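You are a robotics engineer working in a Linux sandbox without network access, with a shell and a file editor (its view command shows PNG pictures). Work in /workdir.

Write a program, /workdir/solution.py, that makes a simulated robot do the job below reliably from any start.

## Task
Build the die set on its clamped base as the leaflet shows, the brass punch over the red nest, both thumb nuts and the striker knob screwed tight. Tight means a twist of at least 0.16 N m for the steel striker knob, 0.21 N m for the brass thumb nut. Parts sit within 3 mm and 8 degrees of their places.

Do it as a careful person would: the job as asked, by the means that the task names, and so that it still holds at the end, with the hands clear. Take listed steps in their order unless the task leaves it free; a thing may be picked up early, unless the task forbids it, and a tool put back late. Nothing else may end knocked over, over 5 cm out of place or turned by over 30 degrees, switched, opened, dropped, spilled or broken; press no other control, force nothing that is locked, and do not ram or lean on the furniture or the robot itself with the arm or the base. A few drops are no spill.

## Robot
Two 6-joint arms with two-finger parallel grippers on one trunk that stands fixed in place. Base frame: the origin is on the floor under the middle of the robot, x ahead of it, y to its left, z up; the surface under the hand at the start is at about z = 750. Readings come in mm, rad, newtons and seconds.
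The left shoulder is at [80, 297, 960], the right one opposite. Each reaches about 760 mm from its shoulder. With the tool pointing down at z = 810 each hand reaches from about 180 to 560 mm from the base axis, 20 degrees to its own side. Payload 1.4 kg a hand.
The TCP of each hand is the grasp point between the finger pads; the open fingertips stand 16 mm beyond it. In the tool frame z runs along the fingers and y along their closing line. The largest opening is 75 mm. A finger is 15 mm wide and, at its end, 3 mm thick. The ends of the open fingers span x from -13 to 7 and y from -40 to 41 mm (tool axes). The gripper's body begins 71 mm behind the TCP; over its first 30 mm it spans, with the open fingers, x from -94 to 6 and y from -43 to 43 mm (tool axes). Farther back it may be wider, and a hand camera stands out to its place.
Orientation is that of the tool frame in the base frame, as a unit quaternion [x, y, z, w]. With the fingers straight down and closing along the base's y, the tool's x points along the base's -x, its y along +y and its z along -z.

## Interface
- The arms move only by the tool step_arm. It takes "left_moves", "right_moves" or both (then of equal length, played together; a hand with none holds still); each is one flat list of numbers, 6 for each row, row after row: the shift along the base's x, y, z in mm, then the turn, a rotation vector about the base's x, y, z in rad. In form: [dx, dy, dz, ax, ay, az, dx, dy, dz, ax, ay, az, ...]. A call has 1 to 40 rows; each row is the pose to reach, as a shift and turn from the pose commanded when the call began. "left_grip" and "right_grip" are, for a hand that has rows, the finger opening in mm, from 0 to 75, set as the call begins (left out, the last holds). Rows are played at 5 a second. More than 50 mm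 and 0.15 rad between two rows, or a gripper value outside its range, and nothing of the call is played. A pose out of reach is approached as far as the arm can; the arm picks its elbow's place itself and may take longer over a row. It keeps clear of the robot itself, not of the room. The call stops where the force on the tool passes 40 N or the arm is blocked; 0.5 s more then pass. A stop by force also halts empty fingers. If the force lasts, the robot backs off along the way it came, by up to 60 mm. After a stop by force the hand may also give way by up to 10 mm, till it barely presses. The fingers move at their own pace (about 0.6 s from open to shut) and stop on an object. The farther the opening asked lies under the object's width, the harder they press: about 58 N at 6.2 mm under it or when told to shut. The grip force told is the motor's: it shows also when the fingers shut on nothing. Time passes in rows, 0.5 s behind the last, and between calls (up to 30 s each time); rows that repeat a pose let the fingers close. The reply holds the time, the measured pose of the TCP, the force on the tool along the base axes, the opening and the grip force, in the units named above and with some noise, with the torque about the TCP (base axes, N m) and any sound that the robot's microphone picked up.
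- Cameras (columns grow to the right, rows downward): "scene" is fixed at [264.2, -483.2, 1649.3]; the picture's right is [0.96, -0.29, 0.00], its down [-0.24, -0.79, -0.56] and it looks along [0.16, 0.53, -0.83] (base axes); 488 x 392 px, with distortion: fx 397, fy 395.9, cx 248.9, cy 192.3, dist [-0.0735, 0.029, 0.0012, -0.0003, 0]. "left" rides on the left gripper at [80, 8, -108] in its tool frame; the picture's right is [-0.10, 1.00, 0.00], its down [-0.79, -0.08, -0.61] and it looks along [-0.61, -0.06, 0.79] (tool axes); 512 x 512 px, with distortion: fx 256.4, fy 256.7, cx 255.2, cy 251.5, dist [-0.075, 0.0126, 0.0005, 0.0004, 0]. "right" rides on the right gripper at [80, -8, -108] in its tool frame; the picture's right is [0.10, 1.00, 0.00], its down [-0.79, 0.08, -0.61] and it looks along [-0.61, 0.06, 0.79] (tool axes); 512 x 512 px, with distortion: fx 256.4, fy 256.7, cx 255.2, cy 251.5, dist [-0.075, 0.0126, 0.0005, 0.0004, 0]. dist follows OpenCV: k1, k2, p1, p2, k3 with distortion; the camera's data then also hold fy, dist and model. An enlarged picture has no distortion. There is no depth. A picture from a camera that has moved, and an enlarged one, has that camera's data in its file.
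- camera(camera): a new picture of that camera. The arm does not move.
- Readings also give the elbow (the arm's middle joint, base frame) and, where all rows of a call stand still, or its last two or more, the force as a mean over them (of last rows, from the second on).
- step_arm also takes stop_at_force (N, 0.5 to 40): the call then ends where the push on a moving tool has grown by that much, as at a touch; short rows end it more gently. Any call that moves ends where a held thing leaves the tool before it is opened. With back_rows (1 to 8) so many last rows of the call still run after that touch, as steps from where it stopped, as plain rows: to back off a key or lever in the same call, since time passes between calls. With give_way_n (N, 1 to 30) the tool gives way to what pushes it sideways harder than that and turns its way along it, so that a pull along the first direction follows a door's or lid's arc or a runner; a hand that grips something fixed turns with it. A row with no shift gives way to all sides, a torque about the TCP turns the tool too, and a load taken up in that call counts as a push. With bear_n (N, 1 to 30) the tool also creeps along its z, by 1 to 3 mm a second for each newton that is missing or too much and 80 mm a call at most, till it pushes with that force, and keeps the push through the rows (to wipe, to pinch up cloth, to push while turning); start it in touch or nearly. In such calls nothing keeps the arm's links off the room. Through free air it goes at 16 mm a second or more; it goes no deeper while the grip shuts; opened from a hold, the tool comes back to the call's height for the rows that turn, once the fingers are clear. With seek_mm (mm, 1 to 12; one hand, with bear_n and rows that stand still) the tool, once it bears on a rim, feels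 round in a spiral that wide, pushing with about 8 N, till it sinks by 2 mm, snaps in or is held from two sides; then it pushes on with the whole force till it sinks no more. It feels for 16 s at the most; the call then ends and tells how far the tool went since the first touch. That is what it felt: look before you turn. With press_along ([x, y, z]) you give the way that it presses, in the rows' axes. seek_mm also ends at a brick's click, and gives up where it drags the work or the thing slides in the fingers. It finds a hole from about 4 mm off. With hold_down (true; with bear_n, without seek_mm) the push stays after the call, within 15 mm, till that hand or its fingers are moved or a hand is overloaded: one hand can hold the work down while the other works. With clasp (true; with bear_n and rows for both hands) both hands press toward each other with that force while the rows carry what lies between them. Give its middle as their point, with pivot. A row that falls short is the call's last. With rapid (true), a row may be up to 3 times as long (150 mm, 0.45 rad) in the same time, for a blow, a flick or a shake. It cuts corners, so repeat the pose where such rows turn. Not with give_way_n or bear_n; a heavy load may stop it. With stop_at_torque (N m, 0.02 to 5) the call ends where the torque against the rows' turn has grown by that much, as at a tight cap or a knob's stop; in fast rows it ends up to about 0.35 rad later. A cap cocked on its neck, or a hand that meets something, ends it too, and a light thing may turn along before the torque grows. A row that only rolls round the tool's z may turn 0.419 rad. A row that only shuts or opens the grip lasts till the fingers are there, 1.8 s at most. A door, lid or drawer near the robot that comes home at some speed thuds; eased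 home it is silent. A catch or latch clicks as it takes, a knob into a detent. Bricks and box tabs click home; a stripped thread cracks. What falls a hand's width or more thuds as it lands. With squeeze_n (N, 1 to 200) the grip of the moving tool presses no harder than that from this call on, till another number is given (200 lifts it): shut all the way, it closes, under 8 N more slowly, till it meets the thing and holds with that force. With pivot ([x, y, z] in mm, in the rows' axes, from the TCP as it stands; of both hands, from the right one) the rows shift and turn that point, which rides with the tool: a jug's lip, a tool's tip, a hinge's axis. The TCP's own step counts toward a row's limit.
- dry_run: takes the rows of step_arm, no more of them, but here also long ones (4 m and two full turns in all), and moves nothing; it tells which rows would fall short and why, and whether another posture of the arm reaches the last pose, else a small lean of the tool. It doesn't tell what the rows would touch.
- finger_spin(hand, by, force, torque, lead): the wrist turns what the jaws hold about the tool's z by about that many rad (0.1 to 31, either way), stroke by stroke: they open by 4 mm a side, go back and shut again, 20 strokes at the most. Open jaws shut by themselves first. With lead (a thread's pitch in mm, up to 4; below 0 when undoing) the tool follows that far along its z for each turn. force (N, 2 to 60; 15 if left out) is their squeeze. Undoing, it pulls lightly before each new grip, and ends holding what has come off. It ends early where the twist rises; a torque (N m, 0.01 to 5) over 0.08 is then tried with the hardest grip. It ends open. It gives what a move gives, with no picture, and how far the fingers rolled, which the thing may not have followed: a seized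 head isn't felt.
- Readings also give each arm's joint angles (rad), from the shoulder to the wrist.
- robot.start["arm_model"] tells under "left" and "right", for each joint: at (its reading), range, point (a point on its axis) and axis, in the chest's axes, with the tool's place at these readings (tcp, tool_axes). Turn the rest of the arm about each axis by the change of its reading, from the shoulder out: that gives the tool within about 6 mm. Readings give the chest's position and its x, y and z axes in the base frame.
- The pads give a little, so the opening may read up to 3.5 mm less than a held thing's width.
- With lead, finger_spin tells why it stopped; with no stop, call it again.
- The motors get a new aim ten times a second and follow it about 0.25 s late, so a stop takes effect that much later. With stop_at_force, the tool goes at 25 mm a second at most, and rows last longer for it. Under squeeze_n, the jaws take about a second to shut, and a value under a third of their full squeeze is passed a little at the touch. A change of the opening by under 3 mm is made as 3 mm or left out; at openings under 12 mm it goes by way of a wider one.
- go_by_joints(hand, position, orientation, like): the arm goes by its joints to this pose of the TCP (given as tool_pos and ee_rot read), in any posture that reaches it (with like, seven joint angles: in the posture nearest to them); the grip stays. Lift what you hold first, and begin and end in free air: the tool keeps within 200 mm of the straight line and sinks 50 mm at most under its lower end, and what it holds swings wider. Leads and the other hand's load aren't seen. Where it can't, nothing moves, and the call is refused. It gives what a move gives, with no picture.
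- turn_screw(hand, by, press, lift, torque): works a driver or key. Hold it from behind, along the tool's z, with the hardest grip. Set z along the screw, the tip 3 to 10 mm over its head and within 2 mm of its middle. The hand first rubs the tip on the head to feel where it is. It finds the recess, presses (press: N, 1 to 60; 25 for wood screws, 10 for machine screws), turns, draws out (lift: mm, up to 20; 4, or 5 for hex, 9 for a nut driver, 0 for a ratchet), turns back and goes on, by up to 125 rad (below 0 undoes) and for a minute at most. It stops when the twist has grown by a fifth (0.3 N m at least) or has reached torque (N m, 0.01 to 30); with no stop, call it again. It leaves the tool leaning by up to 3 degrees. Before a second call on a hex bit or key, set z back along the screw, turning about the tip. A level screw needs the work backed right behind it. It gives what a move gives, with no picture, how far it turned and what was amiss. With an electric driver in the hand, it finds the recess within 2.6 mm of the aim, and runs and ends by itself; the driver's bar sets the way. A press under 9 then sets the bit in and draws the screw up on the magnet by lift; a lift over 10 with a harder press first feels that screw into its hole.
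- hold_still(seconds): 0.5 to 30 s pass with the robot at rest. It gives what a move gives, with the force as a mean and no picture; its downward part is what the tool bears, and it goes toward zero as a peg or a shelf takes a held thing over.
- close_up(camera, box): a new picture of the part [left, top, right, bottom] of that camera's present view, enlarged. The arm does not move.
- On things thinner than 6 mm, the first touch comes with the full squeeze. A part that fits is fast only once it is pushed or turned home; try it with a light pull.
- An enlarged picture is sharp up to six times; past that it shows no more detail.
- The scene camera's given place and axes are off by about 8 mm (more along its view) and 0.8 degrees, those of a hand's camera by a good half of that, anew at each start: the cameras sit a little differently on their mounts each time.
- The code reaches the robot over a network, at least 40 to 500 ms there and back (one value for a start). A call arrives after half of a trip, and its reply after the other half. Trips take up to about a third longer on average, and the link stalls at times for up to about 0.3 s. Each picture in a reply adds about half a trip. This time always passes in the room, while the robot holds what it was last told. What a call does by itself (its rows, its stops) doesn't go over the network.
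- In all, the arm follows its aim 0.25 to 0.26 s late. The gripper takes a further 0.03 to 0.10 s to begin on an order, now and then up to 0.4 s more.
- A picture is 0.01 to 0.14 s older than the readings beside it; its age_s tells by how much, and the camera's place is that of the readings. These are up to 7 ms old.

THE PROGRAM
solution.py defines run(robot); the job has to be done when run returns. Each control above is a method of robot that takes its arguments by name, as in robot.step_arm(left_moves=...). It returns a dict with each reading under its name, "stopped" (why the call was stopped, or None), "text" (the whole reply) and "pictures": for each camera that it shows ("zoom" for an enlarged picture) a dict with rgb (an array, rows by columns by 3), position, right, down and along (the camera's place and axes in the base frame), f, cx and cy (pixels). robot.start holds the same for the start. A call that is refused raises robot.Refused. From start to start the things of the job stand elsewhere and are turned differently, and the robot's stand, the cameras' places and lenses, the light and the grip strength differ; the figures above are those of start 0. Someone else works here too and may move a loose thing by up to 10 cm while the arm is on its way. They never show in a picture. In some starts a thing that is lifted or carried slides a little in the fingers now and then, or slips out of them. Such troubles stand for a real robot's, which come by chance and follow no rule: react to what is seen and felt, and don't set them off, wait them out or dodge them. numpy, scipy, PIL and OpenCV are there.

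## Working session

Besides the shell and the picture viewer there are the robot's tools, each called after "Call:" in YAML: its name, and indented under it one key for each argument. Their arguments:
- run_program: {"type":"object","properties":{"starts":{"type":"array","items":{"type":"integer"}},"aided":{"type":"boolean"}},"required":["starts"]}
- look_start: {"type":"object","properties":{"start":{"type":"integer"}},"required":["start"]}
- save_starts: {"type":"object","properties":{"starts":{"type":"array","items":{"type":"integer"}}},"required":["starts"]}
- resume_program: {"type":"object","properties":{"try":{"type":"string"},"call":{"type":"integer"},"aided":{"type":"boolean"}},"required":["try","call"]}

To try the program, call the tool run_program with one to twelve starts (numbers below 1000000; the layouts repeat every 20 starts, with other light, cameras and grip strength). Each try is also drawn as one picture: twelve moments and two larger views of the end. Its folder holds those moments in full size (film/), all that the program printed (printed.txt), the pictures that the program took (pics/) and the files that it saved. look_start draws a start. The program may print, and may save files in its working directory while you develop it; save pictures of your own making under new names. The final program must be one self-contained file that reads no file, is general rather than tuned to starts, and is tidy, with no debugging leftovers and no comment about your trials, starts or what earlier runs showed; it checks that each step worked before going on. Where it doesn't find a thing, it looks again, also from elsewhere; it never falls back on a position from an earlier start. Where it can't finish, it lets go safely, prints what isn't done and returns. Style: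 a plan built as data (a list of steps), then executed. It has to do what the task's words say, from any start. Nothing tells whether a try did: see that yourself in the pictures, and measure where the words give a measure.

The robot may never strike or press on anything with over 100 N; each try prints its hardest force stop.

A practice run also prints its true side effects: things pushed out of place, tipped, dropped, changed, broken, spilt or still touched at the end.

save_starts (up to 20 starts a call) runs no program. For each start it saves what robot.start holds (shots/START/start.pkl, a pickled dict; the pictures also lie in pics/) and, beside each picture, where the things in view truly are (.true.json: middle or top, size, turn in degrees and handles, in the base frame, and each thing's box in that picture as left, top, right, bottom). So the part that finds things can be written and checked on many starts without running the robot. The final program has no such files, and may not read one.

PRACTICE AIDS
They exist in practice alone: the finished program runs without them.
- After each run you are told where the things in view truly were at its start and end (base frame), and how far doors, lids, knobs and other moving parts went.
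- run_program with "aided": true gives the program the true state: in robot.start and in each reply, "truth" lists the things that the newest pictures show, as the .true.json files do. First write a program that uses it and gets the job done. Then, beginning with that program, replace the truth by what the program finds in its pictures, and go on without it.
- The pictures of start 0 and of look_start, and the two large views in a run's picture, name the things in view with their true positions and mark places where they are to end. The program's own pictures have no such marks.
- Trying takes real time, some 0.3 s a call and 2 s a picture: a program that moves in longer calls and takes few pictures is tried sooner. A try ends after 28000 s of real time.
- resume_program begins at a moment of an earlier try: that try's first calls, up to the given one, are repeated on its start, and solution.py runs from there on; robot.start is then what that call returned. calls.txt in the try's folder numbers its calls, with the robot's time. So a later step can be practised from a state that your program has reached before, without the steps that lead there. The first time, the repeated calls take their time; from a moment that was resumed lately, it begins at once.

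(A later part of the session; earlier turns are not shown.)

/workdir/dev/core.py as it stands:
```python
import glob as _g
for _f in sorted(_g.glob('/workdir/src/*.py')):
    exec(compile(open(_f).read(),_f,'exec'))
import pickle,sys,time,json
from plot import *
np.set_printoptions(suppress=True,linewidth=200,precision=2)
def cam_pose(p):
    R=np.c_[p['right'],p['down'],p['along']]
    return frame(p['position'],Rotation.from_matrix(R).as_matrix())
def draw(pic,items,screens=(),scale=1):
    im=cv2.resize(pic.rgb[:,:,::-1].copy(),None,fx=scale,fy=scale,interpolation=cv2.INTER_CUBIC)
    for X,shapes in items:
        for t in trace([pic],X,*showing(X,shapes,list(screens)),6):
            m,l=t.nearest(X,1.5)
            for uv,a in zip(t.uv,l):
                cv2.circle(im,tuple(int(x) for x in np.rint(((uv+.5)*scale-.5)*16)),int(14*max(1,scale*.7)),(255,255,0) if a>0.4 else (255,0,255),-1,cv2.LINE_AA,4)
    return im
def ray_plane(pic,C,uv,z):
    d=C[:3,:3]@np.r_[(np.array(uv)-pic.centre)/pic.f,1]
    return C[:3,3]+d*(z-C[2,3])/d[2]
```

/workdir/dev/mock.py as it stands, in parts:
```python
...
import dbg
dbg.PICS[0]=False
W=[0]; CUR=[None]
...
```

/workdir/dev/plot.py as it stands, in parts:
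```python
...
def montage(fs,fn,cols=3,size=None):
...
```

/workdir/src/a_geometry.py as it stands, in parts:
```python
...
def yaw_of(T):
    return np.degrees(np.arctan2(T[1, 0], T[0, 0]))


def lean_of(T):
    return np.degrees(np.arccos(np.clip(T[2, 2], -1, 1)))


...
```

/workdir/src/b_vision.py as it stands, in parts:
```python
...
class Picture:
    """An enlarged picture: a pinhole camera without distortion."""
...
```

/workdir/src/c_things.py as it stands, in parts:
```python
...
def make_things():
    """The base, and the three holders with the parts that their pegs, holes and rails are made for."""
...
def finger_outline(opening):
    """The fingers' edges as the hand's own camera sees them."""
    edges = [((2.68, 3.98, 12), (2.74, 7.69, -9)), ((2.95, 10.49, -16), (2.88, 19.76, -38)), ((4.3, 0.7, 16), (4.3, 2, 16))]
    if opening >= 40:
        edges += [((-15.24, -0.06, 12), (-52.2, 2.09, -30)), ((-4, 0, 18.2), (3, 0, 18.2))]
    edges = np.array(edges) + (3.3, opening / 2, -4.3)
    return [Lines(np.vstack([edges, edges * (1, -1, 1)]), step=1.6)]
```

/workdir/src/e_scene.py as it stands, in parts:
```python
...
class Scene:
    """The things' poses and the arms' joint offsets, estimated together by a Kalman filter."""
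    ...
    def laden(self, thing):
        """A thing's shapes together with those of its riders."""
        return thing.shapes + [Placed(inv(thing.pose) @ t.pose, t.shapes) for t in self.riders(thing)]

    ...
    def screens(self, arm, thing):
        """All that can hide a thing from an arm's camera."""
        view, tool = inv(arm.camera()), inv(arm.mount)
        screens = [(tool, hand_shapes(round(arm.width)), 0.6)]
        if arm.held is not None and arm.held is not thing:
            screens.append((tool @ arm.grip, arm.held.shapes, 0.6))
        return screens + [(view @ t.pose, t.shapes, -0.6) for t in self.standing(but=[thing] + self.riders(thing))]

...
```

```bash
cd /workdir && sed -i 's/^dbg.PICS\[0\]=False/dbg.PICS[0]=False; core.GIVE=core.GIVE*0/' dev/mock.py && export OMP_NUM_THREADS=1 OPENBLAS_NUM_THREADS=1 && (python3 dev/mock.py 0 12 19 3 8 9 1 17 > tmp/m1.txt 2>&1 & python3 dev/mock.py 15 10 11 13 6 7 2 4 > tmp/m2.txt 2>&1; wait); cat tmp/m1.txt tmp/m2.txt | cut -c1-250;  grep -E "grip|approach|stroke|PRINT" tmp/mock/log0.txt | tail -23 | cut -c12-80
```

```text
0 sim s 737 calls 358 pics 200 cpu 32 ['The die set is built.\n']
12 sim s 791 calls 364 pics 202 cpu 34 ['The die set is built.\n']
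19 sim s 796 calls 389 pics 229 cpu 37 ["second thumb nut on its post: the second nut doesn't go in\n", 'The die set is built.\n']
3 sim s 777 calls 383 pics 226 cpu 34 ["second thumb nut on its post: the second nut doesn't go in\n", 'The die set is built.\n']
8 sim s 780 calls 361 pics 200 cpu 34 ['The die set is built.\n']
9 sim s 779 calls 383 pics 227 cpu 35 ["second thumb nut on its post: the second nut doesn't go in\n", 'The die set is built.\n']
1 sim s 794 calls 363 pics 200 cpu 33 ['The die set is built.\n']
17 sim s 796 calls 361 pics 200 cpu 31 ['The die set is built.\n']
15 sim s 779 calls 383 pics 228 cpu 31 ["second spring on its post: the second spring doesn't go in\n", 'The die set is built.\n']
10 sim s 803 calls 362 pics 200 cpu 33 ['The die set is built.\n']
11 sim s 799 calls 361 pics 200 cpu 32 ['The die set is built.\n']
13 sim s 758 calls 359 pics 200 cpu 35 ['The die set is built.\n']
6 sim s 756 calls 382 pics 226 cpu 35 ["second thumb nut on its post: the second nut doesn't go in\n", 'The die set is built.\n']
7 sim s 722 calls 354 pics 200 cpu 34 ['The die set is built.\n']
2 sim s 747 calls 357 pics 200 cpu 31 ['The die set is built.\n']
4 sim s 773 calls 359 pics 200 cpu 31 ['The die set is built.\n']
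  approach head 91 tilt 29 bank 0
  grip brass punch right head 45 tilt 40 bank 0
  approach head 21 tilt 39 bank 0
  grip black punch left head -54 tilt 29 bank 0
  approach head -39 tilt 29 bank 0
  grip green plate right head -60 tilt 24 bank 0
  approach head 91 tilt 24 bank 0
  grip first nut left head -103 tilt 19 bank 0
  approach head -79 tilt 19 bank 0
   stroke l 55 -115 30 False head -115 tilt 20 bank 0 M -0.01 F [-0.2
   stroke l 40 -115 10 False head -39 tilt 19 bank 0 M -0.01 F [-0.2,
   stroke l 25 -115 10 False head -55 tilt 19 bank 0 M -0.01 F [-0.2,
  grip second nut left head -93 tilt 24 bank 0
  approach head -59 tilt 24 bank 0
   stroke r 120 -50 30 False head -50 tilt 15 bank 0 M 0.0 F [-0.6, -
   stroke r 105 -50 10 False head 25 tilt 15 bank 0 M 0.0 F [-0.6, -0
   stroke r 90 -50 10 False head 9 tilt 14 bank 0 M 0.0 F [-0.6, -0.3
  grip knob left head -44 tilt 35 bank 0
  approach head -90 tilt 34 bank 0
   stroke l 40 -110 30 False head -110 tilt 24 bank 0 M -0.01 F [-0.2
   stroke l 25 -110 10 False head -54 tilt 24 bank 0 M -0.01 F [-0.2,
   stroke l 10 -110 10 False head -70 tilt 24 bank 0 M -0.01 F [-0.2,
 PRINT The die set is built.
```

```bash
cd /workdir && for n in 15 12; do grep -E "grip|approach" tmp/mock/log$n.txt | cut -c13-80 | sed 's/ bank 0//; s/head //; s/ tilt /\//' | tr -d '\n' | sed 's/ grip/;/g; s/ approach/ >/g'; echo; done; cat > solution.py <<'EOF'
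import os, sys
os.environ['OMP_NUM_THREADS']=os.environ['OPENBLAS_NUM_THREADS']='1'
sys.path.insert(0,'/workdir/dev')
import dbg
def run(robot): dbg.run(robot)
EOF
```

```text
; red nest left -69/50 > 30/49; blue nest left -89/39 > -70/39; first spring left -89/24 > -40/24; second spring left -89/45 > -70/44 > -69/44; first bush left -119/24 > -69/24; second bush right 30/35 > -29/35 bank 1; silver plate right 74/20 > 90/18; brass punch right 3/29 > -9/29; black punch right 53/35 > 10/34; green plate right 74/20 > 90/19; first nut left -109/25 > -79/24; second nut left -89/39 > -60/40; knob right 23/29 > -40/29
; red nest left -80/50 > 29/49; blue nest left 80/39 > -69/40; first spring left 80/24 > -39/24; second spring left 80/29 > -59/29; first bush left 80/20 > -80/20; second bush left -109/25 > -50/25; silver plate right 83/29 > 90/29; brass punch right 26/30 > -8/29; black punch left -42/30 > -39/29; green plate right 76/25 bank -16 > 82/24 bank -15; first nut left 80/20 > -80/20; second nut left 80/24 > -60/25; knob right 57/34 > 89/34
```

Call:
run_program:
  starts: [40,52,55,43]
  aided: true

```text
start 40: the program ran to its end; ended at 1566 s after 1034 calls; force stops 0; side effects: none; picture: runs/018_start40/film.png
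truly, at the start (base frame, mm): silver punch plate middle [475.0, -261.0, 772.0], turned -61.0 degrees; green backing plate middle [550.0, -220.0, 771.0], turned -61.0 degrees; red nest middle [406.0, 131.0, 771.0], turned -64.0 degrees; yellow die spring middle [469.0, 287.0, 789.0], turned -64.0 degrees; bronze bush middle [517.0, 181.0, 774.0], turned -64.0 degrees; brass punch middle [619.0, -8.0, 775.0], turned -85.0 degrees; blue nest middle [358.0, 232.0, 771.0], turned -64.0 degrees; yellow die spring middle [494.0, 235.0, 789.0], turned -64.0 degrees; bronze bush middle [463.0, 156.0, 774.0], turned -64.0 degrees; black punch middle [610.0, 101.0, 775.0], turned -85.0 degrees; steel striker knob middle [614.0, 47.0, 789.0], turned -85.0 degrees; brass thumb nut middle [413.0, 260.0, 766.0], turned -64.0 degrees; brass thumb nut middle [438.0, 208.0, 766.0], turned -64.0 degrees; plate rest middle [515.0, -239.0, 758.0], turned -61.0 degrees; wooden peg board middle [436.0, 207.0, 763.0], turned -64.0 degrees; tall tan sleeve middle [479.0, -682.0, 766.0], turned -81.0 degrees
truly, at the end (base frame, mm): silver punch plate middle [484.0, 11.0, 842.0], turned 90.0 degrees; green backing plate middle [484.0, 11.0, 863.0], turned 90.0 degrees; red nest middle [484.0, 33.0, 772.0], turned 9.0 degrees; yellow die spring middle [484.0, 74.0, 798.0], turned -15.0 degrees; bronze bush middle [484.0, -54.0, 843.0], turned -40.0 degrees; brass punch middle [484.0, 34.0, 839.0], turned -154.0 degrees; blue nest middle [484.0, -13.0, 772.0], turned -54.0 degrees; yellow die spring middle [484.0, -54.0, 798.0], turned -20.0 degrees; bronze bush middle [484.0, 74.0, 843.0], turned -40.0 degrees; black punch middle [485.0, -12.0, 839.0], turned -132.0 degrees; steel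 striker knob middle [484.0, 11.0, 874.0], turned -141.0 degrees; brass thumb nut middle [484.0, -54.0, 876.0], turned 113.0 degrees; brass thumb nut middle [484.0, 74.0, 876.0], turned -66.0 degrees; steel weight middle [460.0, 434.0, 759.0], turned -90.0 degrees; wooden peg board middle [436.0, 207.0, 763.0], turned -64.0 degrees; steel weight middle [460.0, 490.0, 759.0], turned -90.0 degrees

start 52: the program ran to its end; ended at 1622 s after 852 calls; force stops 0; side effects: none; picture: runs/018_start52/film.png
truly, at the start (base frame, mm): silver punch plate middle [565.0, -202.0, 772.0], turned -96.0 degrees; green backing plate middle [650.0, -212.0, 771.0], turned -96.0 degrees; red nest middle [381.0, 207.0, 771.0], turned -100.0 degrees; yellow die spring middle [522.0, 298.0, 789.0], turned -100.0 degrees; bronze bush middle [501.0, 184.0, 774.0], turned -100.0 degrees; brass punch middle [593.0, -62.0, 775.0], turned -93.0 degrees; blue nest middle [400.0, 317.0, 771.0], turned -100.0 degrees; yellow die spring middle [513.0, 241.0, 789.0], turned -100.0 degrees; bronze bush middle [442.0, 194.0, 774.0], turned -100.0 degrees; black punch middle [599.0, 48.0, 775.0], turned -93.0 degrees; steel striker knob middle [596.0, -7.0, 789.0], turned -93.0 degrees; brass thumb nut middle [461.0, 309.0, 766.0], turned -100.0 degrees; brass thumb nut middle [451.0, 252.0, 766.0], turned -100.0 degrees; plate rest middle [610.0, -207.0, 758.0], turned -96.0 degrees; steel weight middle [460.0, 490.0, 759.0], turned -90.0 degrees; steel weight middle [460.0, 546.0, 759.0], turned -90.0 degrees
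truly, at the end (base frame, mm): silver punch plate middle [484.0, 10.0, 842.0], turned -90.0 degrees; green backing plate middle [484.0, 9.0, 863.0], turned -90.0 degrees; red nest middle [484.0, 33.0, 772.0], turned 10.0 degrees; yellow die spring middle [484.0, 73.0, 798.0], turned 110.0 degrees; bronze bush middle [484.0, -54.0, 843.0], turned -75.0 degrees; brass punch middle [485.0, 34.0, 839.0], turned -135.0 degrees; blue nest middle [484.0, -13.0, 772.0], turned 110.0 degrees; yellow die spring middle [484.0, -54.0, 798.0], turned 129.0 degrees; bronze bush middle [484.0, 74.0, 843.0], turned 101.0 degrees; black punch middle [485.0, -12.0, 839.0], turned -139.0 degrees; steel striker knob middle [484.0, 9.0, 874.0], turned -129.0 degrees; brass thumb nut middle [484.0, -54.0, 876.0], turned 85.0 degrees; brass thumb nut middle [484.0, 74.0, 876.0], turned 74.0 degrees; steel weight middle [460.0, 434.0, 759.0], turned -90.0 degrees; wooden peg board middle [450.0, 252.0, 763.0], turned -100.0 degrees; steel weight middle [460.0, 490.0, 759.0], turned -90.0 degrees

start 55: the program ran to its end; ended at 1667 s after 1334 calls; force stops 0; side effects: none; picture: runs/018_start55/film.png
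truly, at the start (base frame, mm): silver punch plate middle [433.0, -302.0, 772.0], turned -105.0 degrees; green backing plate middle [515.0, -325.0, 771.0], turned -105.0 degrees; red nest middle [406.0, 114.0, 771.0], turned -89.0 degrees; yellow die spring middle [529.0, 229.0, 789.0], turned -89.0 degrees; bronze bush middle [529.0, 113.0, 774.0], turned -89.0 degrees; brass punch middle [651.0, -199.0, 775.0], turned -77.0 degrees; blue nest middle [405.0, 226.0, 771.0], turned -89.0 degrees; yellow die spring middle [530.0, 171.0, 789.0], turned -89.0 degrees; bronze bush middle [469.0, 112.0, 774.0], turned -89.0 degrees; black punch middle [626.0, -92.0, 775.0], turned -77.0 degrees; steel striker knob middle [638.0, -145.0, 789.0], turned -77.0 degrees; brass thumb nut middle [467.0, 228.0, 766.0], turned -89.0 degrees; brass thumb nut middle [468.0, 170.0, 766.0], turned -89.0 degrees; wooden peg board middle [466.0, 170.0, 763.0], turned -89.0 degrees; steel weight middle [460.0, 334.0, 759.0], turned -90.0 degrees; plate rest middle [477.0, -314.0, 758.0], turned -105.0 degrees
truly, at the end (base frame, mm): silver punch plate middle [483.0, -91.0, 842.0], turned -90.0 degrees; green backing plate middle [484.0, -91.0, 863.0], turned -90.0 degrees; red nest middle [484.0, -67.0, 772.0], turned 10.0 degrees; yellow die spring middle [484.0, -26.0, 798.0], turned -40.0 degrees; bronze bush middle [484.0, -154.0, 843.0], turned -39.0 degrees; brass punch middle [483.0, -67.0, 839.0], turned -89.0 degrees; blue nest middle [484.0, -114.0, 772.0], turned -70.0 degrees; yellow die spring middle [484.0, -155.0, 798.0], turned -70.0 degrees; bronze bush middle [484.0, -26.0, 843.0], turned -41.0 degrees; black punch middle [483.0, -113.0, 839.0], turned -172.0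 degrees; steel striker knob middle [638.0, -145.0, 789.0], turned -77.0 degrees; brass thumb nut middle [467.0, 228.0, 766.0], turned -89.0 degrees; brass thumb nut middle [484.0, -26.0, 876.0], turned -109.0 degrees; steel weight middle [460.0, 334.0, 759.0], turned -90.0 degrees; steel weight middle [460.0, 390.0, 759.0], turned -90.0 degrees; steel weight middle [460.0, 446.0, 759.0], turned -90.0 degrees

start 43: the program ran to its end; ended at 1763 s after 883 calls; force stops 0; side effects: none; picture: runs/018_start43/film.png
truly, at the start (base frame, mm): silver punch plate middle [356.0, -241.0, 772.0], turned -58.0 degrees; green backing plate middle [428.0, -195.0, 771.0], turned -58.0 degrees; red nest middle [438.0, 165.0, 771.0], turned -62.0 degrees; yellow die spring middle [495.0, 323.0, 789.0], turned -62.0 degrees; bronze bush middle [547.0, 220.0, 774.0], turned -62.0 degrees; brass punch middle [665.0, -65.0, 775.0], turned -66.0 degrees; blue nest middle [386.0, 264.0, 771.0], turned -62.0 degrees; yellow die spring middle [522.0, 272.0, 789.0], turned -62.0 degrees; bronze bush middle [494.0, 192.0, 774.0], turned -62.0 degrees; black punch middle [621.0, 36.0, 775.0], turned -66.0 degrees; steel striker knob middle [643.0, -15.0, 789.0], turned -66.0 degrees; brass thumb nut middle [440.0, 294.0, 766.0], turned -62.0 degrees; brass thumb nut middle [467.0, 243.0, 766.0], turned -62.0 degrees; plate rest middle [394.0, -217.0, 758.0], turned -58.0 degrees; steel weight middle [460.0, 490.0, 759.0], turned -90.0 degrees; steel weight middle [460.0, 546.0, 759.0], turned -90.0 degrees
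truly, at the end (base frame, mm): silver punch plate middle [484.0, 10.0, 842.0], turned 90.0 degrees; green backing plate middle [484.0, 9.0, 863.0], turned 90.0 degrees; red nest middle [484.0, 33.0, 772.0], turned 12.0 degrees; yellow die spring middle [484.0, 74.0, 798.0], turned -21.0 degrees; bronze bush middle [484.0, -54.0, 843.0], turned -2.0 degrees; brass punch middle [484.0, 33.0, 839.0], turned -76.0 degrees; blue nest middle [484.0, -13.0, 772.0], turned -82.0 degrees; yellow die spring middle [484.0, -54.0, 798.0], turned -39.0 degrees; bronze bush middle [484.0, 74.0, 843.0], turned -30.0 degrees; black punch middle [484.0, -13.0, 839.0], turned -115.0 degrees; steel striker knob middle [484.0, 9.0, 874.0], turned 78.0 degrees; brass thumb nut middle [484.0, -54.0, 876.0], turned -46.0 degrees; brass thumb nut middle [484.0, 74.0, 876.0], turned -75.0 degrees; plate rest middle [394.0, -217.0, 758.0], turned -58.0 degrees; steel weight middle [460.0, 434.0, 759.0], turned -90.0 degrees; wooden peg board middle [465.0, 242.0, 763.0], turned -62.0 degrees
```

```bash
cd /workdir && for n in 40 52 55 43; do echo "== $n"; grep -E "PRINT|CRASH|TRUTH.* [1-9][0-9]*$" runs/018_start$n/log.txt | cut -c1-170; grep STEP runs/018_start$n/log.txt | awk '{printf "%s:%s/%s ", $4,$1,$NF}'; echo; done
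```

```text
== 40
  71  109.3 PRINT blue nest in the pocket by the blue dot: the blue nest isn't where it was
 648  915.4 PRINT second thumb nut on its post: the second nut doesn't go in
 712  967.9 PRINT second thumb nut on its post: the second nut doesn't go in
1034 1565.7 PRINT The die set is built.
0:0/0 1:19/3 2:32/4 3:61/8 4:105/14 5:142/16 6:179/18 7:215/21 8:252/23 9:288/27 10:337/31 11:375/34 12:417/38 13:449/42 14:575/48 15:743/59 16:870/65 17:898/68 
== 52
 852 1621.8 PRINT The die set is built.
0:0/0 1:15/2 2:30/4 3:60/7 4:91/10 5:129/12 6:167/15 7:204/17 8:241/20 9:276/25 10:307/28 11:339/30 12:373/34 13:405/37 14:517/42 15:550/46 16:670/51 17:711/55 
== 55
  71  115.2 PRINT blue nest in the pocket by the blue dot: the peg board isn't where it was
 325  450.9 PRINT black punch over the blue nest: the punch block isn't where it was
 721 1018.3 PRINT first thumb nut tight: the first nut doesn't come tight
1011 1318.1 PRINT first thumb nut tight: the first nut doesn't come tight
1305 1624.0 PRINT first thumb nut tight: the first nut doesn't come tight
1321 1642.9 PRINT first thumb nut tight: the first nut doesn't show on its thread
1333 1660.9 PRINT first thumb nut tight: the first nut doesn't show on its thread
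1334 1666.5 PRINT Not done: first thumb nut tight; second thumb nut on its post; second thumb nut tight; striker knob in the green plate; striker knob tight
0:0/0 1:23/4 2:36/5 3:66/9 4:105/14 5:142/16 6:179/19 7:215/22 8:256/25 9:290/28 10:321/30 11:363/35 12:400/39 13:433/42 
== 43
 344  586.6 PRINT black punch over the blue nest: the black punch sticks above its place
 883 1762.5 PRINT The die set is built.
0:0/0 1:13/2 2:28/3 3:57/7 4:88/10 5:125/12 6:162/14 7:198/17 8:235/19 9:281/25 10:318/27 11:389/32 12:424/38 13:456/41 14:568/46 15:599/49 16:719/55 17:748/58 
```

```bash
cd /workdir && for n in 40 52 55 43; do stat -c '%y' runs/018_start$n/raw/000.jpg runs/018_start$n/log.txt runs/018_start$n/film.png | cut -c12-19 | tr '\n' ' '; ls runs/018_start$n/raw | wc -l; done; cat > dev/lg.sh <<'EOF'
#!/bin/bash
# lg.sh run start from to [grep args]
d=$(ls -d /workdir/runs/$1_start$2 | tail -1); a=$3; b=$4; shift 4
awk -v a=$a -v b=$b '$1>=a && $1<=b {$2="";print}' $d/log.txt | sed 's/, /,/g; s/  */ /g; s/\.0\b//g' | { if [ $# -gt 0 ]; then grep "$@"; else cat; fi; } | cut -c1-${W:-170}
EOF
dev/lg.sh 018 40 60 85; echo; dev/lg.sh 018 55 66 76;  dev/lg.sh 018 55 320 332; echo; dev/lg.sh 018 55 425 600 -E "stroke|measured|down"
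```

```text
16:38:57 17:05:55 00:00:00 360
16:38:55 17:03:54 00:00:00 289
16:38:55 17:07:42 00:00:00 432
16:38:57 17:07:02 00:00:00 297
60 fit#23 l base share 0.55 n 236 moved [-0,1,1.6] [0.2,-0.1,0.1] r [27]
61 fit#24 l red nest share 0.87 n 70 moved [-0.5,0.5,0.5] [-0.8,-0.2,0] r [28]
61 measured red nest [-0.2,0.2,0.5] [([484,33,772],9,0)]
61 STEP 3 blue nest in the pocket by the blue dot cpu 8
61 grip blue nest left head -95 tilt 40 bank 0
66 fit#25 l peg board share 0.63 n 514 moved [0.6,-4.9,-0.9] [-0.8,-0.4,0.1] r [29]
67 fit#26 l blue nest share 0.81 n 90 moved [0.2,-0.5,-0.2] [0.4,0.7,0] r [30]
68 TRUTH blue nest [390,206,771] -62 0
69 fit#27 l blue nest share 0.1 n 11 moved [0.6,1.4,0.4] [0.1,-0.1,0] r [31]
70 fit#28 l peg board share 0.52 n 374 moved [1.2,-1,-0.2] [-0.2,-0.1,-0.2] r [32]
71 fit#29 l blue nest share 0.1 n 11 moved [0.6,1.3,0.1] [0,-0,0] r [33]
71 PRINT blue nest in the pocket by the blue dot: the blue nest isn't where it was
76 fit#30 l blue nest share 0.13 n 14 moved [-10.1,-2.4,5.7] [0,-0.1,0] r [35]
77 fit#31 l blue nest share 0.82 n 75 moved [-8.2,-1.1,5] [-0.1,0.3,-0] r [36]
77 grip blue nest left head -80 tilt 40 bank 0
80 fit#32 l blue nest share 0.82 n 92 moved [-2.3,-0.7,3.2] [0.7,-0.2,-0.1] r [37]
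82 fit#33 l blue nest share 0.85 n 96 moved [-1,-0.4,0.4] [0.1,-0.1,-0.1] r [38]

66 fit#29 l red nest share 0.83 n 73 moved [-0.6,0.1,0.3] [-0.6,-0.3,0] r [33]
66 measured red nest [-0.3,0.1,0.3] [([484,-67,772],10,0)]
66 STEP 3 blue nest in the pocket by the blue dot cpu 9
66 grip blue nest left head -97 tilt 39 bank 0
71 fit#30 l peg board share 0.3 n 283 moved [-4.1,-5.5,-4.9] [-0.6,0.6,-0.8] r [34]
71 PRINT blue nest in the pocket by the blue dot: the peg board isn't where it was
76 fit#31 l peg board share 0.76 n 722 moved [2.4,0.8,-6.3] [-0.8,0.8,1] r [36]
76 grip blue nest left head -89 tilt 39 bank 0
320 fit#126 r silver plate share 0.79 n 239 moved [1.5,1.1,1.3] [0.2,-0.1,-0.2] r [127]
321 fit#127 r brass punch share 0.79 n 67 moved [0.3,0.5,-0] [-0.5,0.3,-0] r [128]
321 measured brass punch [0.1,0.2,-0] [([484,-67,839],-89,0)]
321 STEP 10 black punch over the blue nest cpu 30
321 grip black punch right head 53 tilt 39 bank 0
325 fit#128 r punch block share 0.25 n 62 moved [-7.5,13.5,3.2] [0.7,-0.1,-0.1] r [129]
325 PRINT black punch over the blue nest: the punch block isn't where it was
331 fit#129 r punch block share 0.3 n 81 moved [8.6,30.3,-0.1] [0,0.1,1.8] r [131]
332 fit#130 r punch block share 0.21 n 62 moved [6.9,12.1,-3.7] [-0.6,-0.2,-3] r [132]

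425 down 5 [0,0] True miss [-0.5,0.4,6] F [-10.3,7.9,-0.1]
426 down 3 [0,0] True miss [0.3,-0.2,5.8] F [-5.7,3.9,3.4]
427 down 1 [0,0] False miss [-0.9,0.8,6] F [6.9,-4.6,6.6]
433 measured first nut [-0.3,0.1,7.6] [([467,228,766],-89,0),([484,-26,883],-61,0)]
437 measured first nut [-0.2,-0.1,8] [([467,228,766],-89,0),([484,-26,883],-61,0)]
445 stroke r 100 -30 40 True head -29 tilt 20 bank 0 M 0.09 F [-8.4,-5.8,-0.6] w 28.9 h 8.38 [([467,228,766],-89,0),([484,-26,883],169,0)]
452 stroke r 100 -30 40 True head -29 tilt 19 bank 0 M 0.11 F [-8.7,-6.3,-0.2] w 28.9 h 8.96 [([467,228,766],-89,0),([484,-26,882],41,0)]
459 stroke r 100 -30 40 True head -29 tilt 20 bank 0 M 0.08 F [-7,-6.2,-0.1] w 28.9 h 8.52 [([467,228,766],-89,0),([484,-26,882],-88,0)]
466 stroke r 100 -30 40 True head -29 tilt 20 bank 0 M 0.12 F [-8.1,-5.7,0] w 28.9 h 8.43 [([467,228,766],-89,0),([484,-26,881],142,0)]
473 stroke r 100 -30 40 True head -29 tilt 20 bank 0 M 0.13 F [-7.8,-6,0.8] w 28.5 h 8.13 [([467,228,766],-89,0),([484,-26,881],14,0)]
480 stroke r 100 -30 40 True head -29 tilt 19 bank 0 M 0.1 F [-6.5,-5.3,-0.1] w 28.9 h 7.86 [([467,228,766],-89,0),([484,-26,880],-114,0)]
487 stroke r 100 -30 40 True head -29 tilt 19 bank 0 M 0.1 F [-7.5,-4.8,0.1] w 29.2 h 7.58 [([467,228,766],-89,0),([484,-26,880],116,0)]
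494 stroke r 100 -30 40 True head -29 tilt 20 bank 0 M 0.1 F [-8.2,-6,1.9] w 28.5 h 7.41 [([467,228,766],-89,0),([484,-26,880],-14,0)]
501 stroke r 100 -30 40 True head -29 tilt 19 bank 0 M 0.14 F [-8.2,-5.9,0] w 28.9 h 6.98 [([467,228,766],-89,0),([484,-26,879],-142,0)]
508 stroke r 100 -30 40 True head -29 tilt 19 bank 0 M 0.1 F [-9,-6.1,0] w 29.2 h 6.57 [([467,228,766],-89,0),([484,-26,879],88,0)]
515 stroke r 100 -30 40 True head -29 tilt 19 bank 0 M 0.14 F [-8.8,-6.5,0.9] w 28.9 h 6.32 [([467,228,766],-89,0),([484,-26,878],-43,0)]
522 stroke r 100 -30 40 True head -29 tilt 19 bank 0 M 0.1 F [-7.2,-5.8,-0.6] w 28.5 h 6.6 [([467,228,766],-89,0),([484,-26,878],-168,0)]
529 stroke r 100 -30 40 True head -29 tilt 19 bank 0 M 0.11 F [-2.8,-2,-0.3] w 29.2 h 5.69 [([467,228,766],-89,0),([484,-26,877],63,0)]
536 stroke r 100 -30 40 True head -29 tilt 19 bank 0 M 0.07 F [-8,-5.2,1] w 28.9 h 4.99 [([467,228,766],-89,0),([484,-26,877],-67,0)]
543 stroke r 100 -30 40 True head -29 tilt 19 bank 0 M 0.09 F [-9.1,-5.1,0.2] w 28.5 h 5.25 [([467,228,766],-89,0),([484,-26,876],164,0)]
550 stroke r 100 -30 40 True head -29 tilt 19 bank 0 M 0.13 F [-9.6,-6,-0.7] w 28.9 h 6.22 [([467,228,766],-89,0),([484,-26,876],36,0)]
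557 stroke r 100 -30 40 False head -27 tilt 19 bank 0 M -0.16 F [5.6,5.9,3.7] w 29.2 h 4.74 [([467,228,766],-89,0),([484,-26,876],-91,0)]
564 stroke r 100 -30 40 False head 95 tilt 20 bank 0 M -0.07 F [-10,-4.6,-6.1] w 28.9 h 3.83 [([467,228,766],-89,0),([484,-26,876],-97,0)]
571 stroke r 100 -30 40 False head 96 tilt 20 bank 0 M -0.36 F [-11.3,-4.5,-9.6] w 28.5 h 3.76 [([467,228,766],-89,0),([484,-26,876],-99,0)]
578 stroke r 100 -30 40 False head 93 tilt 20 bank -1 M -0.16 F [-13,-6.5,-11] w 28.5 h 3.69 [([467,228,766],-89,0),([484,-26,876],-99,0)]
585 stroke r 100 -30 40 False head 94 tilt 20 bank 0 M -0.23 F [-11.5,-4.6,-6.1] w 28.5 h 3.75 [([467,228,766],-89,0),([484,-26,876],-99,0)]
592 stroke r 100 -30 40 False head 92 tilt 20 bank -1 M -0.14 F [-10.7,-5.2,-7.5] w 28.9 h 3.45 [([467,228,766],-89,0),([484,-26,876],-99,0)]
599 stroke r 100 -30 40 False head 92 tilt 20 bank 0 M -0.07 F [-10.8,-5.1,-10.1] w 28.9 h 3.57 [([467,228,766],-89,0),([484,-26,876],-99,0)]
```

```bash
cd /workdir && grep TRUTH runs/018_start*/log.txt | grep -vE "\[48[345]" | cut -c10-120; dev/lg.sh 018 52 670 770 -E "stroke|measured|down|look|approach" | sed 's/bank [-0-9]* //' | head -34;  dev/lg.sh 018 52 770 860 -E "stroke" | sed 's/bank [-0-9]* //' | tail -5
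```

```text
start40/log.txt:  68  109.3    TRUTH blue nest [390.0, 206.0, 771.0] -62.0 0
start43/log.txt: 760 1468.7    TRUTH steel striker knob [486.0, 9.0, 885.0] 80.0 0
686 look miss [-1.4,1.5,22.5] lean 0.37 w 26.8
686 approach head -99 tilt 39 bank 0
689 look miss [-0.4,0.2,11.5] lean 0.81 w 26.8
690 down 7 [0,0] False miss [0.7,0.4,10.9] F [3.6,-1,0.7]
693 look miss [-0.2,0.1,13.6] lean 0.25 w 26.8
694 down 7 [-0.1,0.1] False miss [-0.5,0.7,11.5] F [-4.8,1.9,-0.1]
697 look miss [1.2,2.3,14.5] lean 0.42 w 26.8
698 down 7 [0,-0.4] True miss [0.2,0.2,10.2] F [2.7,-0.7,0.8]
699 down 5 [0,-0.4] False miss [0.4,-0.2,8.8] F [3,-2.1,1.4]
702 look miss [-0.2,-0.1,12.2] lean 0.39 w 26.8
703 down 7 [0.4,0.5] True miss [0.4,0.2,9] F [5.5,-2.5,-0.5]
704 down 5 [0.4,0.5] True miss [0.1,-0.2,7.6] F [6.1,-2.1,3.9]
705 down 3 [0,0] False miss [-1.2,0.3,7.4] F [6.2,-2.8,4.9]
707 look miss [-0.9,0.3,7.6] lean 0.44 w 26.8
711 measured knob [-0.1,0.2,7.5] [([484,10,881],-129,0)]
714 measured knob [-0.1,0.1,7.6] [([484,10,881],-129,0)]
722 stroke l 30 -100 40 True head -99 tilt 19 M 0.09 F [-5.8,4.1,1.1] w 26.6 h 7.82 [([484,10,881],100,0)]
729 stroke l 30 -100 40 True head -99 tilt 19 M 0.08 F [-8.7,5.1,-0.2] w 26.6 h 7.55 [([484,10,880],-28,0)]
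736 stroke l 30 -100 40 True head -99 tilt 19 M 0.09 F [-8.1,5,0.1] w 27.2 h 7.38 [([484,10,880],-158,0)]
743 stroke l 30 -100 40 True head -99 tilt 19 M 0.07 F [-7.3,4.4,0] w 26.8 h 7.48 [([484,10,879],72,0)]
750 stroke l 30 -100 40 True head -99 tilt 20 M 0.06 F [6.3,-3.2,8.3] w 26.4 h 7.05 [([484,10,879],-57,0)]
757 stroke l 30 -100 40 True head -99 tilt 19 M 0.05 F [-0.1,0.2,0.7] w 27 h 6.1 [([484,10,878],174,0)]
764 stroke l 30 -100 40 True head -99 tilt 19 M 0.08 F [6.8,-4.7,5.8] w 26.8 h 6.11 [([484,10,878],43,0)]
820 stroke l 30 -100 30 True head -99 tilt 19 M 0.1 F [-8.5,5.8,1.3] w 26.8 h 1.68 [([484,10,874],87,0)]
827 stroke l 30 -100 30 True head -99 tilt 19 M 0.06 F [-9.7,5.5,-0.3] w 26.8 h 1.56 [([484,10,874],-44,0)]
834 stroke l 30 -100 30 False head -42 tilt 19 M -0.23 F [-1,2,0.7] w 26.4 h 1.39 [([484,9,874],-117,0)]
841 stroke l 15 -100 10 False head 3 tilt 20 M 0.03 F [1.2,-1.2,1.8] w 26.2 h 1.07 [([484,9,874],-129,0)]
848 stroke l 0 -100 10 False head 0 tilt 20 M 0.04 F [-7.4,5.8,-4.1] w 26.6 h 0.96 [([484,9,874],-129,0)]
```

```bash
cd /workdir && cat > dev/show.py <<'EOF'
"""show.py run start size items: N = overlay of fit N (N_i: its picture i; N! = before the fit), rN = raw picture"""
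from core import *
def load(run,start):
    d=f'/workdir/runs/{run}_start{start}'; return d,pickle.load(open(d+'/fits.pkl','rb'))
def pic_of(d,key,white=1.0): return Picture(dict(rgb=cv2.imread(f'{d}/raw/{key[0]:03d}.jpg')[:,:,::-1],f=key[1],cx=key[2],cy=key[3]),white)
class A: pass
def rebuild(F):
    arm=A(); arm.q=F['q']; arm.mount=F['mount']; arm.width=F['width']; arm.grip=F['grip']; arm.camera=lambda: F['camera']
    S=Scene([arm],make_things())
    for t in S.things.values(): t.on=None
    for n,(p,on) in F['poses'].items(): S[n].pose=p; S[n].on=S.things.get(on)
    arm.held=S.things.get(F['held'])
    if F['name']=='fingers': return finger_outline(arm.width),[]
    th=S[F['name']]
    return (th.shapes if F['by']=='see_held' else S.laden(th)),S.screens(arm,th)
if __name__=='__main__':
    d,FS=load(sys.argv[1],sys.argv[2]); size=int(sys.argv[3]); ims=[]
    for k in sys.argv[4:]:
        if k[0]=='r': ims.append(cv2.imread(f'{d}/raw/{int(k[1:]):03d}.jpg')); continue
        before=k.endswith('!'); k=k.rstrip('!').split('_'); F=FS[int(k[0])]; shapes,screens=rebuild(F)
        for key in (F['pics'] if len(k)==1 else [F['pics'][int(k[1])]]): ims.append(draw(pic_of(d,key),[(F['X0'] if before else F['X'],shapes)],screens))
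    montage([i[::-1,::-1].copy() for i in ims],'/workdir/tmp/m.png',min(len(ims),1600//size),size)
EOF
cd dev && python3 show.py 018 55 400 30! 30 128! 128
```

```text
(no output)
```

View /workdir/tmp/m.png

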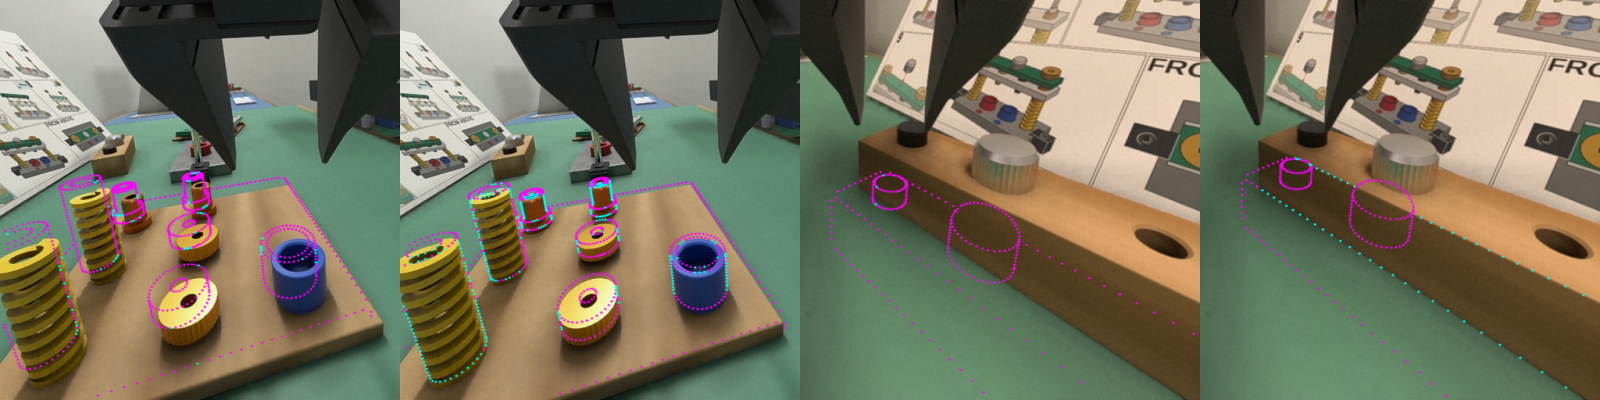

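```bash
cd /workdir && dev/lg.sh 018 55 0 66 -E "fit#([0-9]|1[0-8]) " | cut -c1-100; dev/lg.sh 018 55 288 345 -E "block|punch share|grip|picked" | cut -c1-100; cd dev; python3 - <<'EOF'
from show import *
d,FS=load('018','55')
for k,F in enumerate(FS):
    if k in (1,2,3,4,5,6,7,8,9,10,11,12,13,14,15,30,31,100,112,113,114,115,116,120,126,128,129,133,134,135):
        P=F['poses']; print(k,F['side'][0],F['name'][:9],np.degrees(F['offsets']).round(1),*[np.round(P[n][0][:3,3],0) for n in ('base','peg board','punch block') if n in P])
EOF
```

```text
4 fit#0 l fingers share 0.93 n 129 moved [10,1.8,-1.4] [-0.2,0.1,0.2] r [0]
6 fit#1 l base share 0.16 n 50 moved [2.8,-3.7,-20.2] [-4.7,0.6,3.8] r [2]
7 fit#2 l base share 0.15 n 49 moved [-0.6,0.8,0.2] [0.1,0.5,0.2] r [3]
8 fit#3 l base share 0.13 n 19 moved [-6.1,15,7.5] [-0.1,2.4,-2.6] r [4]
9 fit#4 l peg board share 0.74 n 696 moved [6.3,2.2,-1.2] [0.3,0.3,1.9] r [5]
12 fit#5 l base share 0.85 n 286 moved [-5.6,-4.4,5.8] [0,-0.7,1.2] r [7]
13 fit#6 l punch block share 0.23 n 88 moved [-0.3,-12.4,0.6] [0,-0.3,10.8] r [8]
14 fit#7 l punch block share 0.26 n 92 moved [-0.6,-2.4,-0.8] [-0.1,0.1,12] r [9]
15 fit#8 l punch block share 0.32 n 84 moved [-13.6,-1.6,-2.1] [-0.1,-0.2,9.8] r [10]
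18 fit#9 l punch block share 0.8 n 269 moved [1.7,1.1,-2.2] [0.2,-0.1,2.3] r [12]
21 fit#10 r fingers share 0.9 n 125 moved [-0,-2.8,4.2] [0.2,-0,-0.1] r [13]
23 fit#11 r plate rest share 0.84 n 544 moved [3.9,-1.5,-2.6] [-2.1,-1.8,-2.7] r [15]
25 fit#12 r base share 0.71 n 363 moved [-7.8,8.7,1.6] [-0.5,0.3,3.6] r [16]
27 fit#13 r base share 0.67 n 319 moved [1.5,2.7,1.4] [0.3,0.2,-0.4] r [17]
29 fit#14 r base share 0.72 n 339 moved [-0.5,0.4,-1.2] [0.1,-0.1,-0.1] r [18]
32 fit#15 l base share 0.78 n 362 moved [2.7,-2.6,1.8] [0.1,-0,-0.1] r [19]
34 fit#16 l base share 0.78 n 391 moved [1.6,0.7,3.7] [-0.1,-0.6,0.3] r [20]
36 fit#17 l base share 0.69 n 287 moved [1.8,-1.2,1.3] [-0.1,-0.4,-0.1] r [21]
39 fit#18 l peg board share 0.73 n 421 moved [-4.4,-1.9,-5.2] [-0.5,1,0.8] r [22]
290 grip brass punch right head 4 tilt 35 bank 0
294 fit#116 r punch block share 0.66 n 234 moved [2.1,1.2,-0.1] [-0,0.1,-0.8] r [117]
295 fit#117 r brass punch share 0.79 n 47 moved [0.1,0.4,-0.3] [-0.2,0,0] r [118]
297 fit#118 r brass punch share 0.8 n 59 moved [-0.1,1.5,0.5] [0.1,-0,0] r [119]
301 fit#119 r held brass punch share 0.78 n 67 moved [-0.1,-0.5,0.2] [-0.5,0.1,0] r [120]
301 picked 17.6 off [0,0.1,-1.2] [0.1,0.6,0]
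306 fit#120 r held brass punch share 0.81 n 71 moved [0.1,0.2,-0.1] [-0,-0,0] r [121,122]
309 fit#122 r held brass punch share 0.79 n 68 moved [-0,0.1,-0.1] [-0.1,0.1,-0] r [123,124]
317 fit#124 r held brass punch share 0.88 n 39 moved [-0.1,-1.1,0.3] [-0.6,-0,0] r [125,126]
321 fit#127 r brass punch share 0.79 n 67 moved [0.3,0.5,-0] [-0.5,0.3,-0] r [128]
321 grip black punch right head 53 tilt 39 bank 0
325 fit#128 r punch block share 0.25 n 62 moved [-7.5,13.5,3.2] [0.7,-0.1,-0.1] r [129]
325 PRINT black punch over the blue nest: the punch block isn't where it was
331 fit#129 r punch block share 0.3 n 81 moved [8.6,30.3,-0.1] [0,0.1,1.8] r [131]
332 fit#130 r punch block share 0.21 n 62 moved [6.9,12.1,-3.7] [-0.6,-0.2,-3] r [132]
333 fit#131 r punch block share 0.74 n 212 moved [2.5,-30,-2.5] [-0.2,-0.4,-6] r [133]
333 grip black punch right head 54 tilt 39 bank 0
336 fit#132 r punch block share 0.72 n 175 moved [-4.3,3.2,3.6] [0.2,0.2,0] r [134]
337 fit#133 r black punch share 0.81 n 61 moved [-1.2,0.8,-0.4] [-0.1,-0,0] r [135]
339 fit#134 r black punch share 0.79 n 58 moved [-1.1,0.4,0] [0,0.1,0] r [136]
343 fit#135 r held black punch share 0.8 n 71 moved [-0.9,0.9,0.6] [0,0,0] r [137]
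343 picked 17.6 off [-0.7,0.1,-0.1] [0.2,0.5,0.3]
1 l base [0. 0. 0. 0. 0. 0.] [622. 386. 750.]
2 l base [0. 0. 0. 0. 0. 0.] [594. 386. 750.]
3 l base [0. 0. 0. 0. 0. 0.] [626. 358. 750.]
4 l peg board [0. 0. 0. 0. 0. 0.] [466. 178. 750.]
5 l base [-0.  -0.1 -0.1  0.4 -0.3 -0. ] [ 490. -100.  750.] [466. 170. 750.]
6 l punch blo [-0.   0.6 -0.5  0.6 -0.3 -2.3] [481. -93. 750.] [465. 170. 749.] [ 658. -152.  750.]
7 l punch blo [-0.   0.6 -0.5  0.6 -0.3 -2.3] [481. -93. 750.] [465. 170. 749.] [ 690. -172.  750.]
8 l punch blo [-0.   0.6 -0.5  0.6 -0.3 -2.3] [481. -93. 750.] [465. 170. 749.] [ 690. -200.  750.]
9 l punch blo [-0.   0.6 -0.5  0.6 -0.3 -2.3] [481. -93. 750.] [465. 170. 749.] [ 634. -148.  750.]
10 r fingers [0. 0. 0. 0. 0. 0.] [481. -91. 751.] [464. 170. 750.] [ 636. -149.  750.]
11 r plate res [0. 0. 0. 0. 0. 0.] [481. -91. 751.] [464. 170. 750.] [ 636. -149.  750.]
12 r base [ 0.  -0.3 -0.4 -1.9 -0.9  0. ] [481. -91. 751.] [464. 170. 750.] [ 636. -149.  750.]
13 r base [ 0.4 -0.2 -0.2 -2.1 -0.3  1.8] [491. -83. 751.] [467. 178. 750.] [ 647. -136.  750.]
14 r base [ 0.7 -0.2  0.  -2.  -0.3  1.9] [491. -83. 751.] [467. 178. 750.] [ 647. -136.  750.]
15 l base [-1.   0.2 -0.2  0.7  0.  -1. ] [490. -83. 751.] [467. 178. 750.] [ 646. -136.  750.]
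30 l peg board [-1.5  0.9  0.3  0.3  0.3 -2.2] [488. -82. 751.] [468. 179. 749.] [ 644. -135.  750.]
31 l peg board [-1.5  0.9  0.3  0.3  0.3 -2.2] [488. -82. 751.] [464. 187. 750.] [ 644. -135.  750.]
100 l base [-1.1  0.4  0.5  0.6 -0.3 -2.3] [487. -84. 752.] [464. 179. 749.] [ 642. -137.  750.]
112 r silver pl [ 0.7 -0.5  0.1 -1.5 -0.1  2.8] [487. -84. 752.] [464. 180. 748.] [ 643. -136.  750.]
113 r base [ 0.7 -0.5  0.1 -1.5 -0.1  2.8] [487. -84. 752.] [464. 180. 748.] [ 643. -136.  750.]
114 r base [ 0.7 -0.6  0.3 -1.5 -0.2  2.7] [487. -84. 752.] [464. 180. 748.] [ 643. -136.  750.]
115 r silver pl [ 0.6 -0.4  0.3 -1.5  0.   2.8] [487. -84. 752.] [464. 180. 748.] [ 643. -136.  750.]
116 r punch blo [ 0.6 -0.4  0.3 -1.5  0.   2.8] [487. -84. 752.] [464. 180. 748.] [ 643. -136.  750.]
120 r brass pun [ 0.7 -0.5  0.4 -1.6  0.1  2.7] [487. -84. 752.] [464. 180. 748.] [ 645. -137.  750.]
126 r silver pl [ 0.7 -0.8  0.6 -1.7 -0.   2.6] [487. -84. 752.] [464. 179. 748.] [ 645. -137.  750.]
128 r punch blo [ 0.8 -0.7  0.7 -1.7 -0.2  2.6] [487. -84. 752.] [464. 179. 748.] [ 644. -137.  750.]
129 r punch blo [ 0.8 -0.7  0.7 -1.7 -0.2  2.6] [487. -84. 752.] [464. 179. 748.] [ 668. -125.  750.]
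133 r black pun [ 0.7 -0.5  0.5 -1.7 -0.4  2.5] [487. -84. 752.] [464. 180. 748.] [ 644. -133.  750.]
134 r black pun [ 0.7 -0.5  0.5 -1.7 -0.4  2.4] [487. -84. 752.] [464. 180. 748.] [ 644. -132.  750.]
135 r black pun [ 0.7 -0.5  0.5 -1.7 -0.4  2.4] [487. -84. 752.] [464. 179. 748.] [ 644. -132.  750.]
```

```bash
cd /workdir/dev; python3 - <<'EOF'
from show import *
R=pickle.load(open('/workdir/runs/018_start55/rep.pkl','rb'))
for i in list(range(67,72))+list(range(321,327)):
    n,k,r=R[i]; s='left' if i<100 else 'right'
    print(i+1,n,len(k.get(s+'_moves',[]))//6,r['t'],r.get(s+'_tool_pos'),r.get(s+'_joint angles'),r.get(s+'_ft_force'),r['text'][:150] if n=='close_up' else '')
print(R[324][2].keys())
d,FS=load('018','55')
for k in (116,128,131,132): F=FS[k]; print(k,F['camera'][:3,3],yaw_of(F['poses']['punch block'][0]),F['poses']['punch block'][0][:3,3],F['poses']['black punch'][0][:3,3], (F['camera']@F['X'])[:3,3],yaw_of(F['camera']@F['X']))
print(dbg_true:= [ (t['centre'],t['yaw']) for r in R[290:340] for t in r[2].get('truth',[]) if 'block' in t['name']])
EOF
```

```text
68 step_arm 40 111.8 [407.0, 231.5, 950.6] [-0.003, 0.367, 0.0, 1.545, 1.342, 0.897, -1.733] [6.6, 1.0, 1.5] 
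69 step_arm 3 113.1 [406.9, 231.2, 951.0] [-0.007, 0.36, 0.0, 1.555, 1.337, 0.888, -1.752] [1.2, -0.8, -1.4] 
70 step_arm 7 115.2 [410.1, 231.1, 852.8] [-0.009, 0.478, 0.0, 1.792, 0.986, 0.885, -1.763] [-0.1, -0.2, 2.6] Traceback (most recent call last):
  File "<stdin>", line 5, in <module>
KeyError: 't'
```

```bash
cd /workdir/dev; python3 - <<'EOF'
from show import *
R=pickle.load(open('/workdir/runs/018_start55/rep.pkl','rb'))
for i in list(range(321,325)):
    n,k,r=R[i]; s='right'
    print(i+1,n,len(k.get(s+'_moves',[]))//6,r.get('t'),r.get(s+'_tool_pos'),r.get(s+'_joint angles'),r.get(s+'_ft_force'),r['text'][:200] if n=='close_up' else '')
print(R[324][2].keys())
d,FS=load('018','55')
for k in (116,128,131,132): F=FS[k]; print(k,F['camera'][:3,3],yaw_of(F['poses']['punch block'][0]),F['poses']['punch block'][0][:3,3],F['poses']['black punch'][0][:3,3], (F['camera']@F['X'])[:3,3],yaw_of(F['camera']@F['X']),lean_of(F['poses']['punch block'][0]))
print({(tuple(t['centre']),t['yaw']) for r in R[290:340] for t in r[2].get('truth',[]) if 'block' in t['name']})
EOF
python3 show.py 018 55 400 116 131! 131 132
```

```text
322 step_arm 3 445.2 [481.5, -67.5, 910.3] [0.593, 0.565, 0.0, 1.421, 0.71, 1.983, 0.616] [0.1, 0.4, -3.8] 
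323 step_arm 17 449.3 [625.6, -100.7, 910.0] [0.269, 1.161, 0.0, 0.386, 1.042, 1.175, -0.572] [2.8, 0.9, -0.5] 
324 step_arm 5 450.9 [625.4, -101.0, 836.1] [0.267, 1.094, 0.0, 0.812, 0.686, 1.175, -0.572] [-10.7, -1.1, -0.2] 
325 close_up 0 None None None None 1.39 times; it has an f, cx and cy of its own
dict_keys(['stopped', 'text', '1.39 times; it has an f, cx and cy of its own', 'truth'])
116 [ 520.8  -204.04  893.82] -75.94782447639346 [ 642.94 -136.32  749.61] [629.58 -82.95 755.42] [ 644.57 -138.11  749.55] -76.74618710972203 0.19846766258526197
128 [ 550.75 -200.09  877.58] -76.5158766364129 [ 644.46 -137.41  749.63] [631.63 -83.91 755.46] [ 655.84 -126.99  752.79] -76.59859539773349 0.17181806145902684
131 [ 445.09 -203.37  999.02] -69.99999999999999 [ 668.46 -125.41  750.  ] [649.65 -73.73 756.  ] [ 641.13 -137.98  747.46] -75.95288424450828 0.0
132 [ 549.38 -199.74  879.99] -75.92627313809756 [ 641.62 -136.07  749.87] [628.24 -82.72 755.82] [ 643.69 -131.07  753.51] -75.8858150201417 0.055466496087231344
{((638.0, -146.0, 767.0), -77.0), ((638.0, -145.0, 767.0), -77.0)}
```

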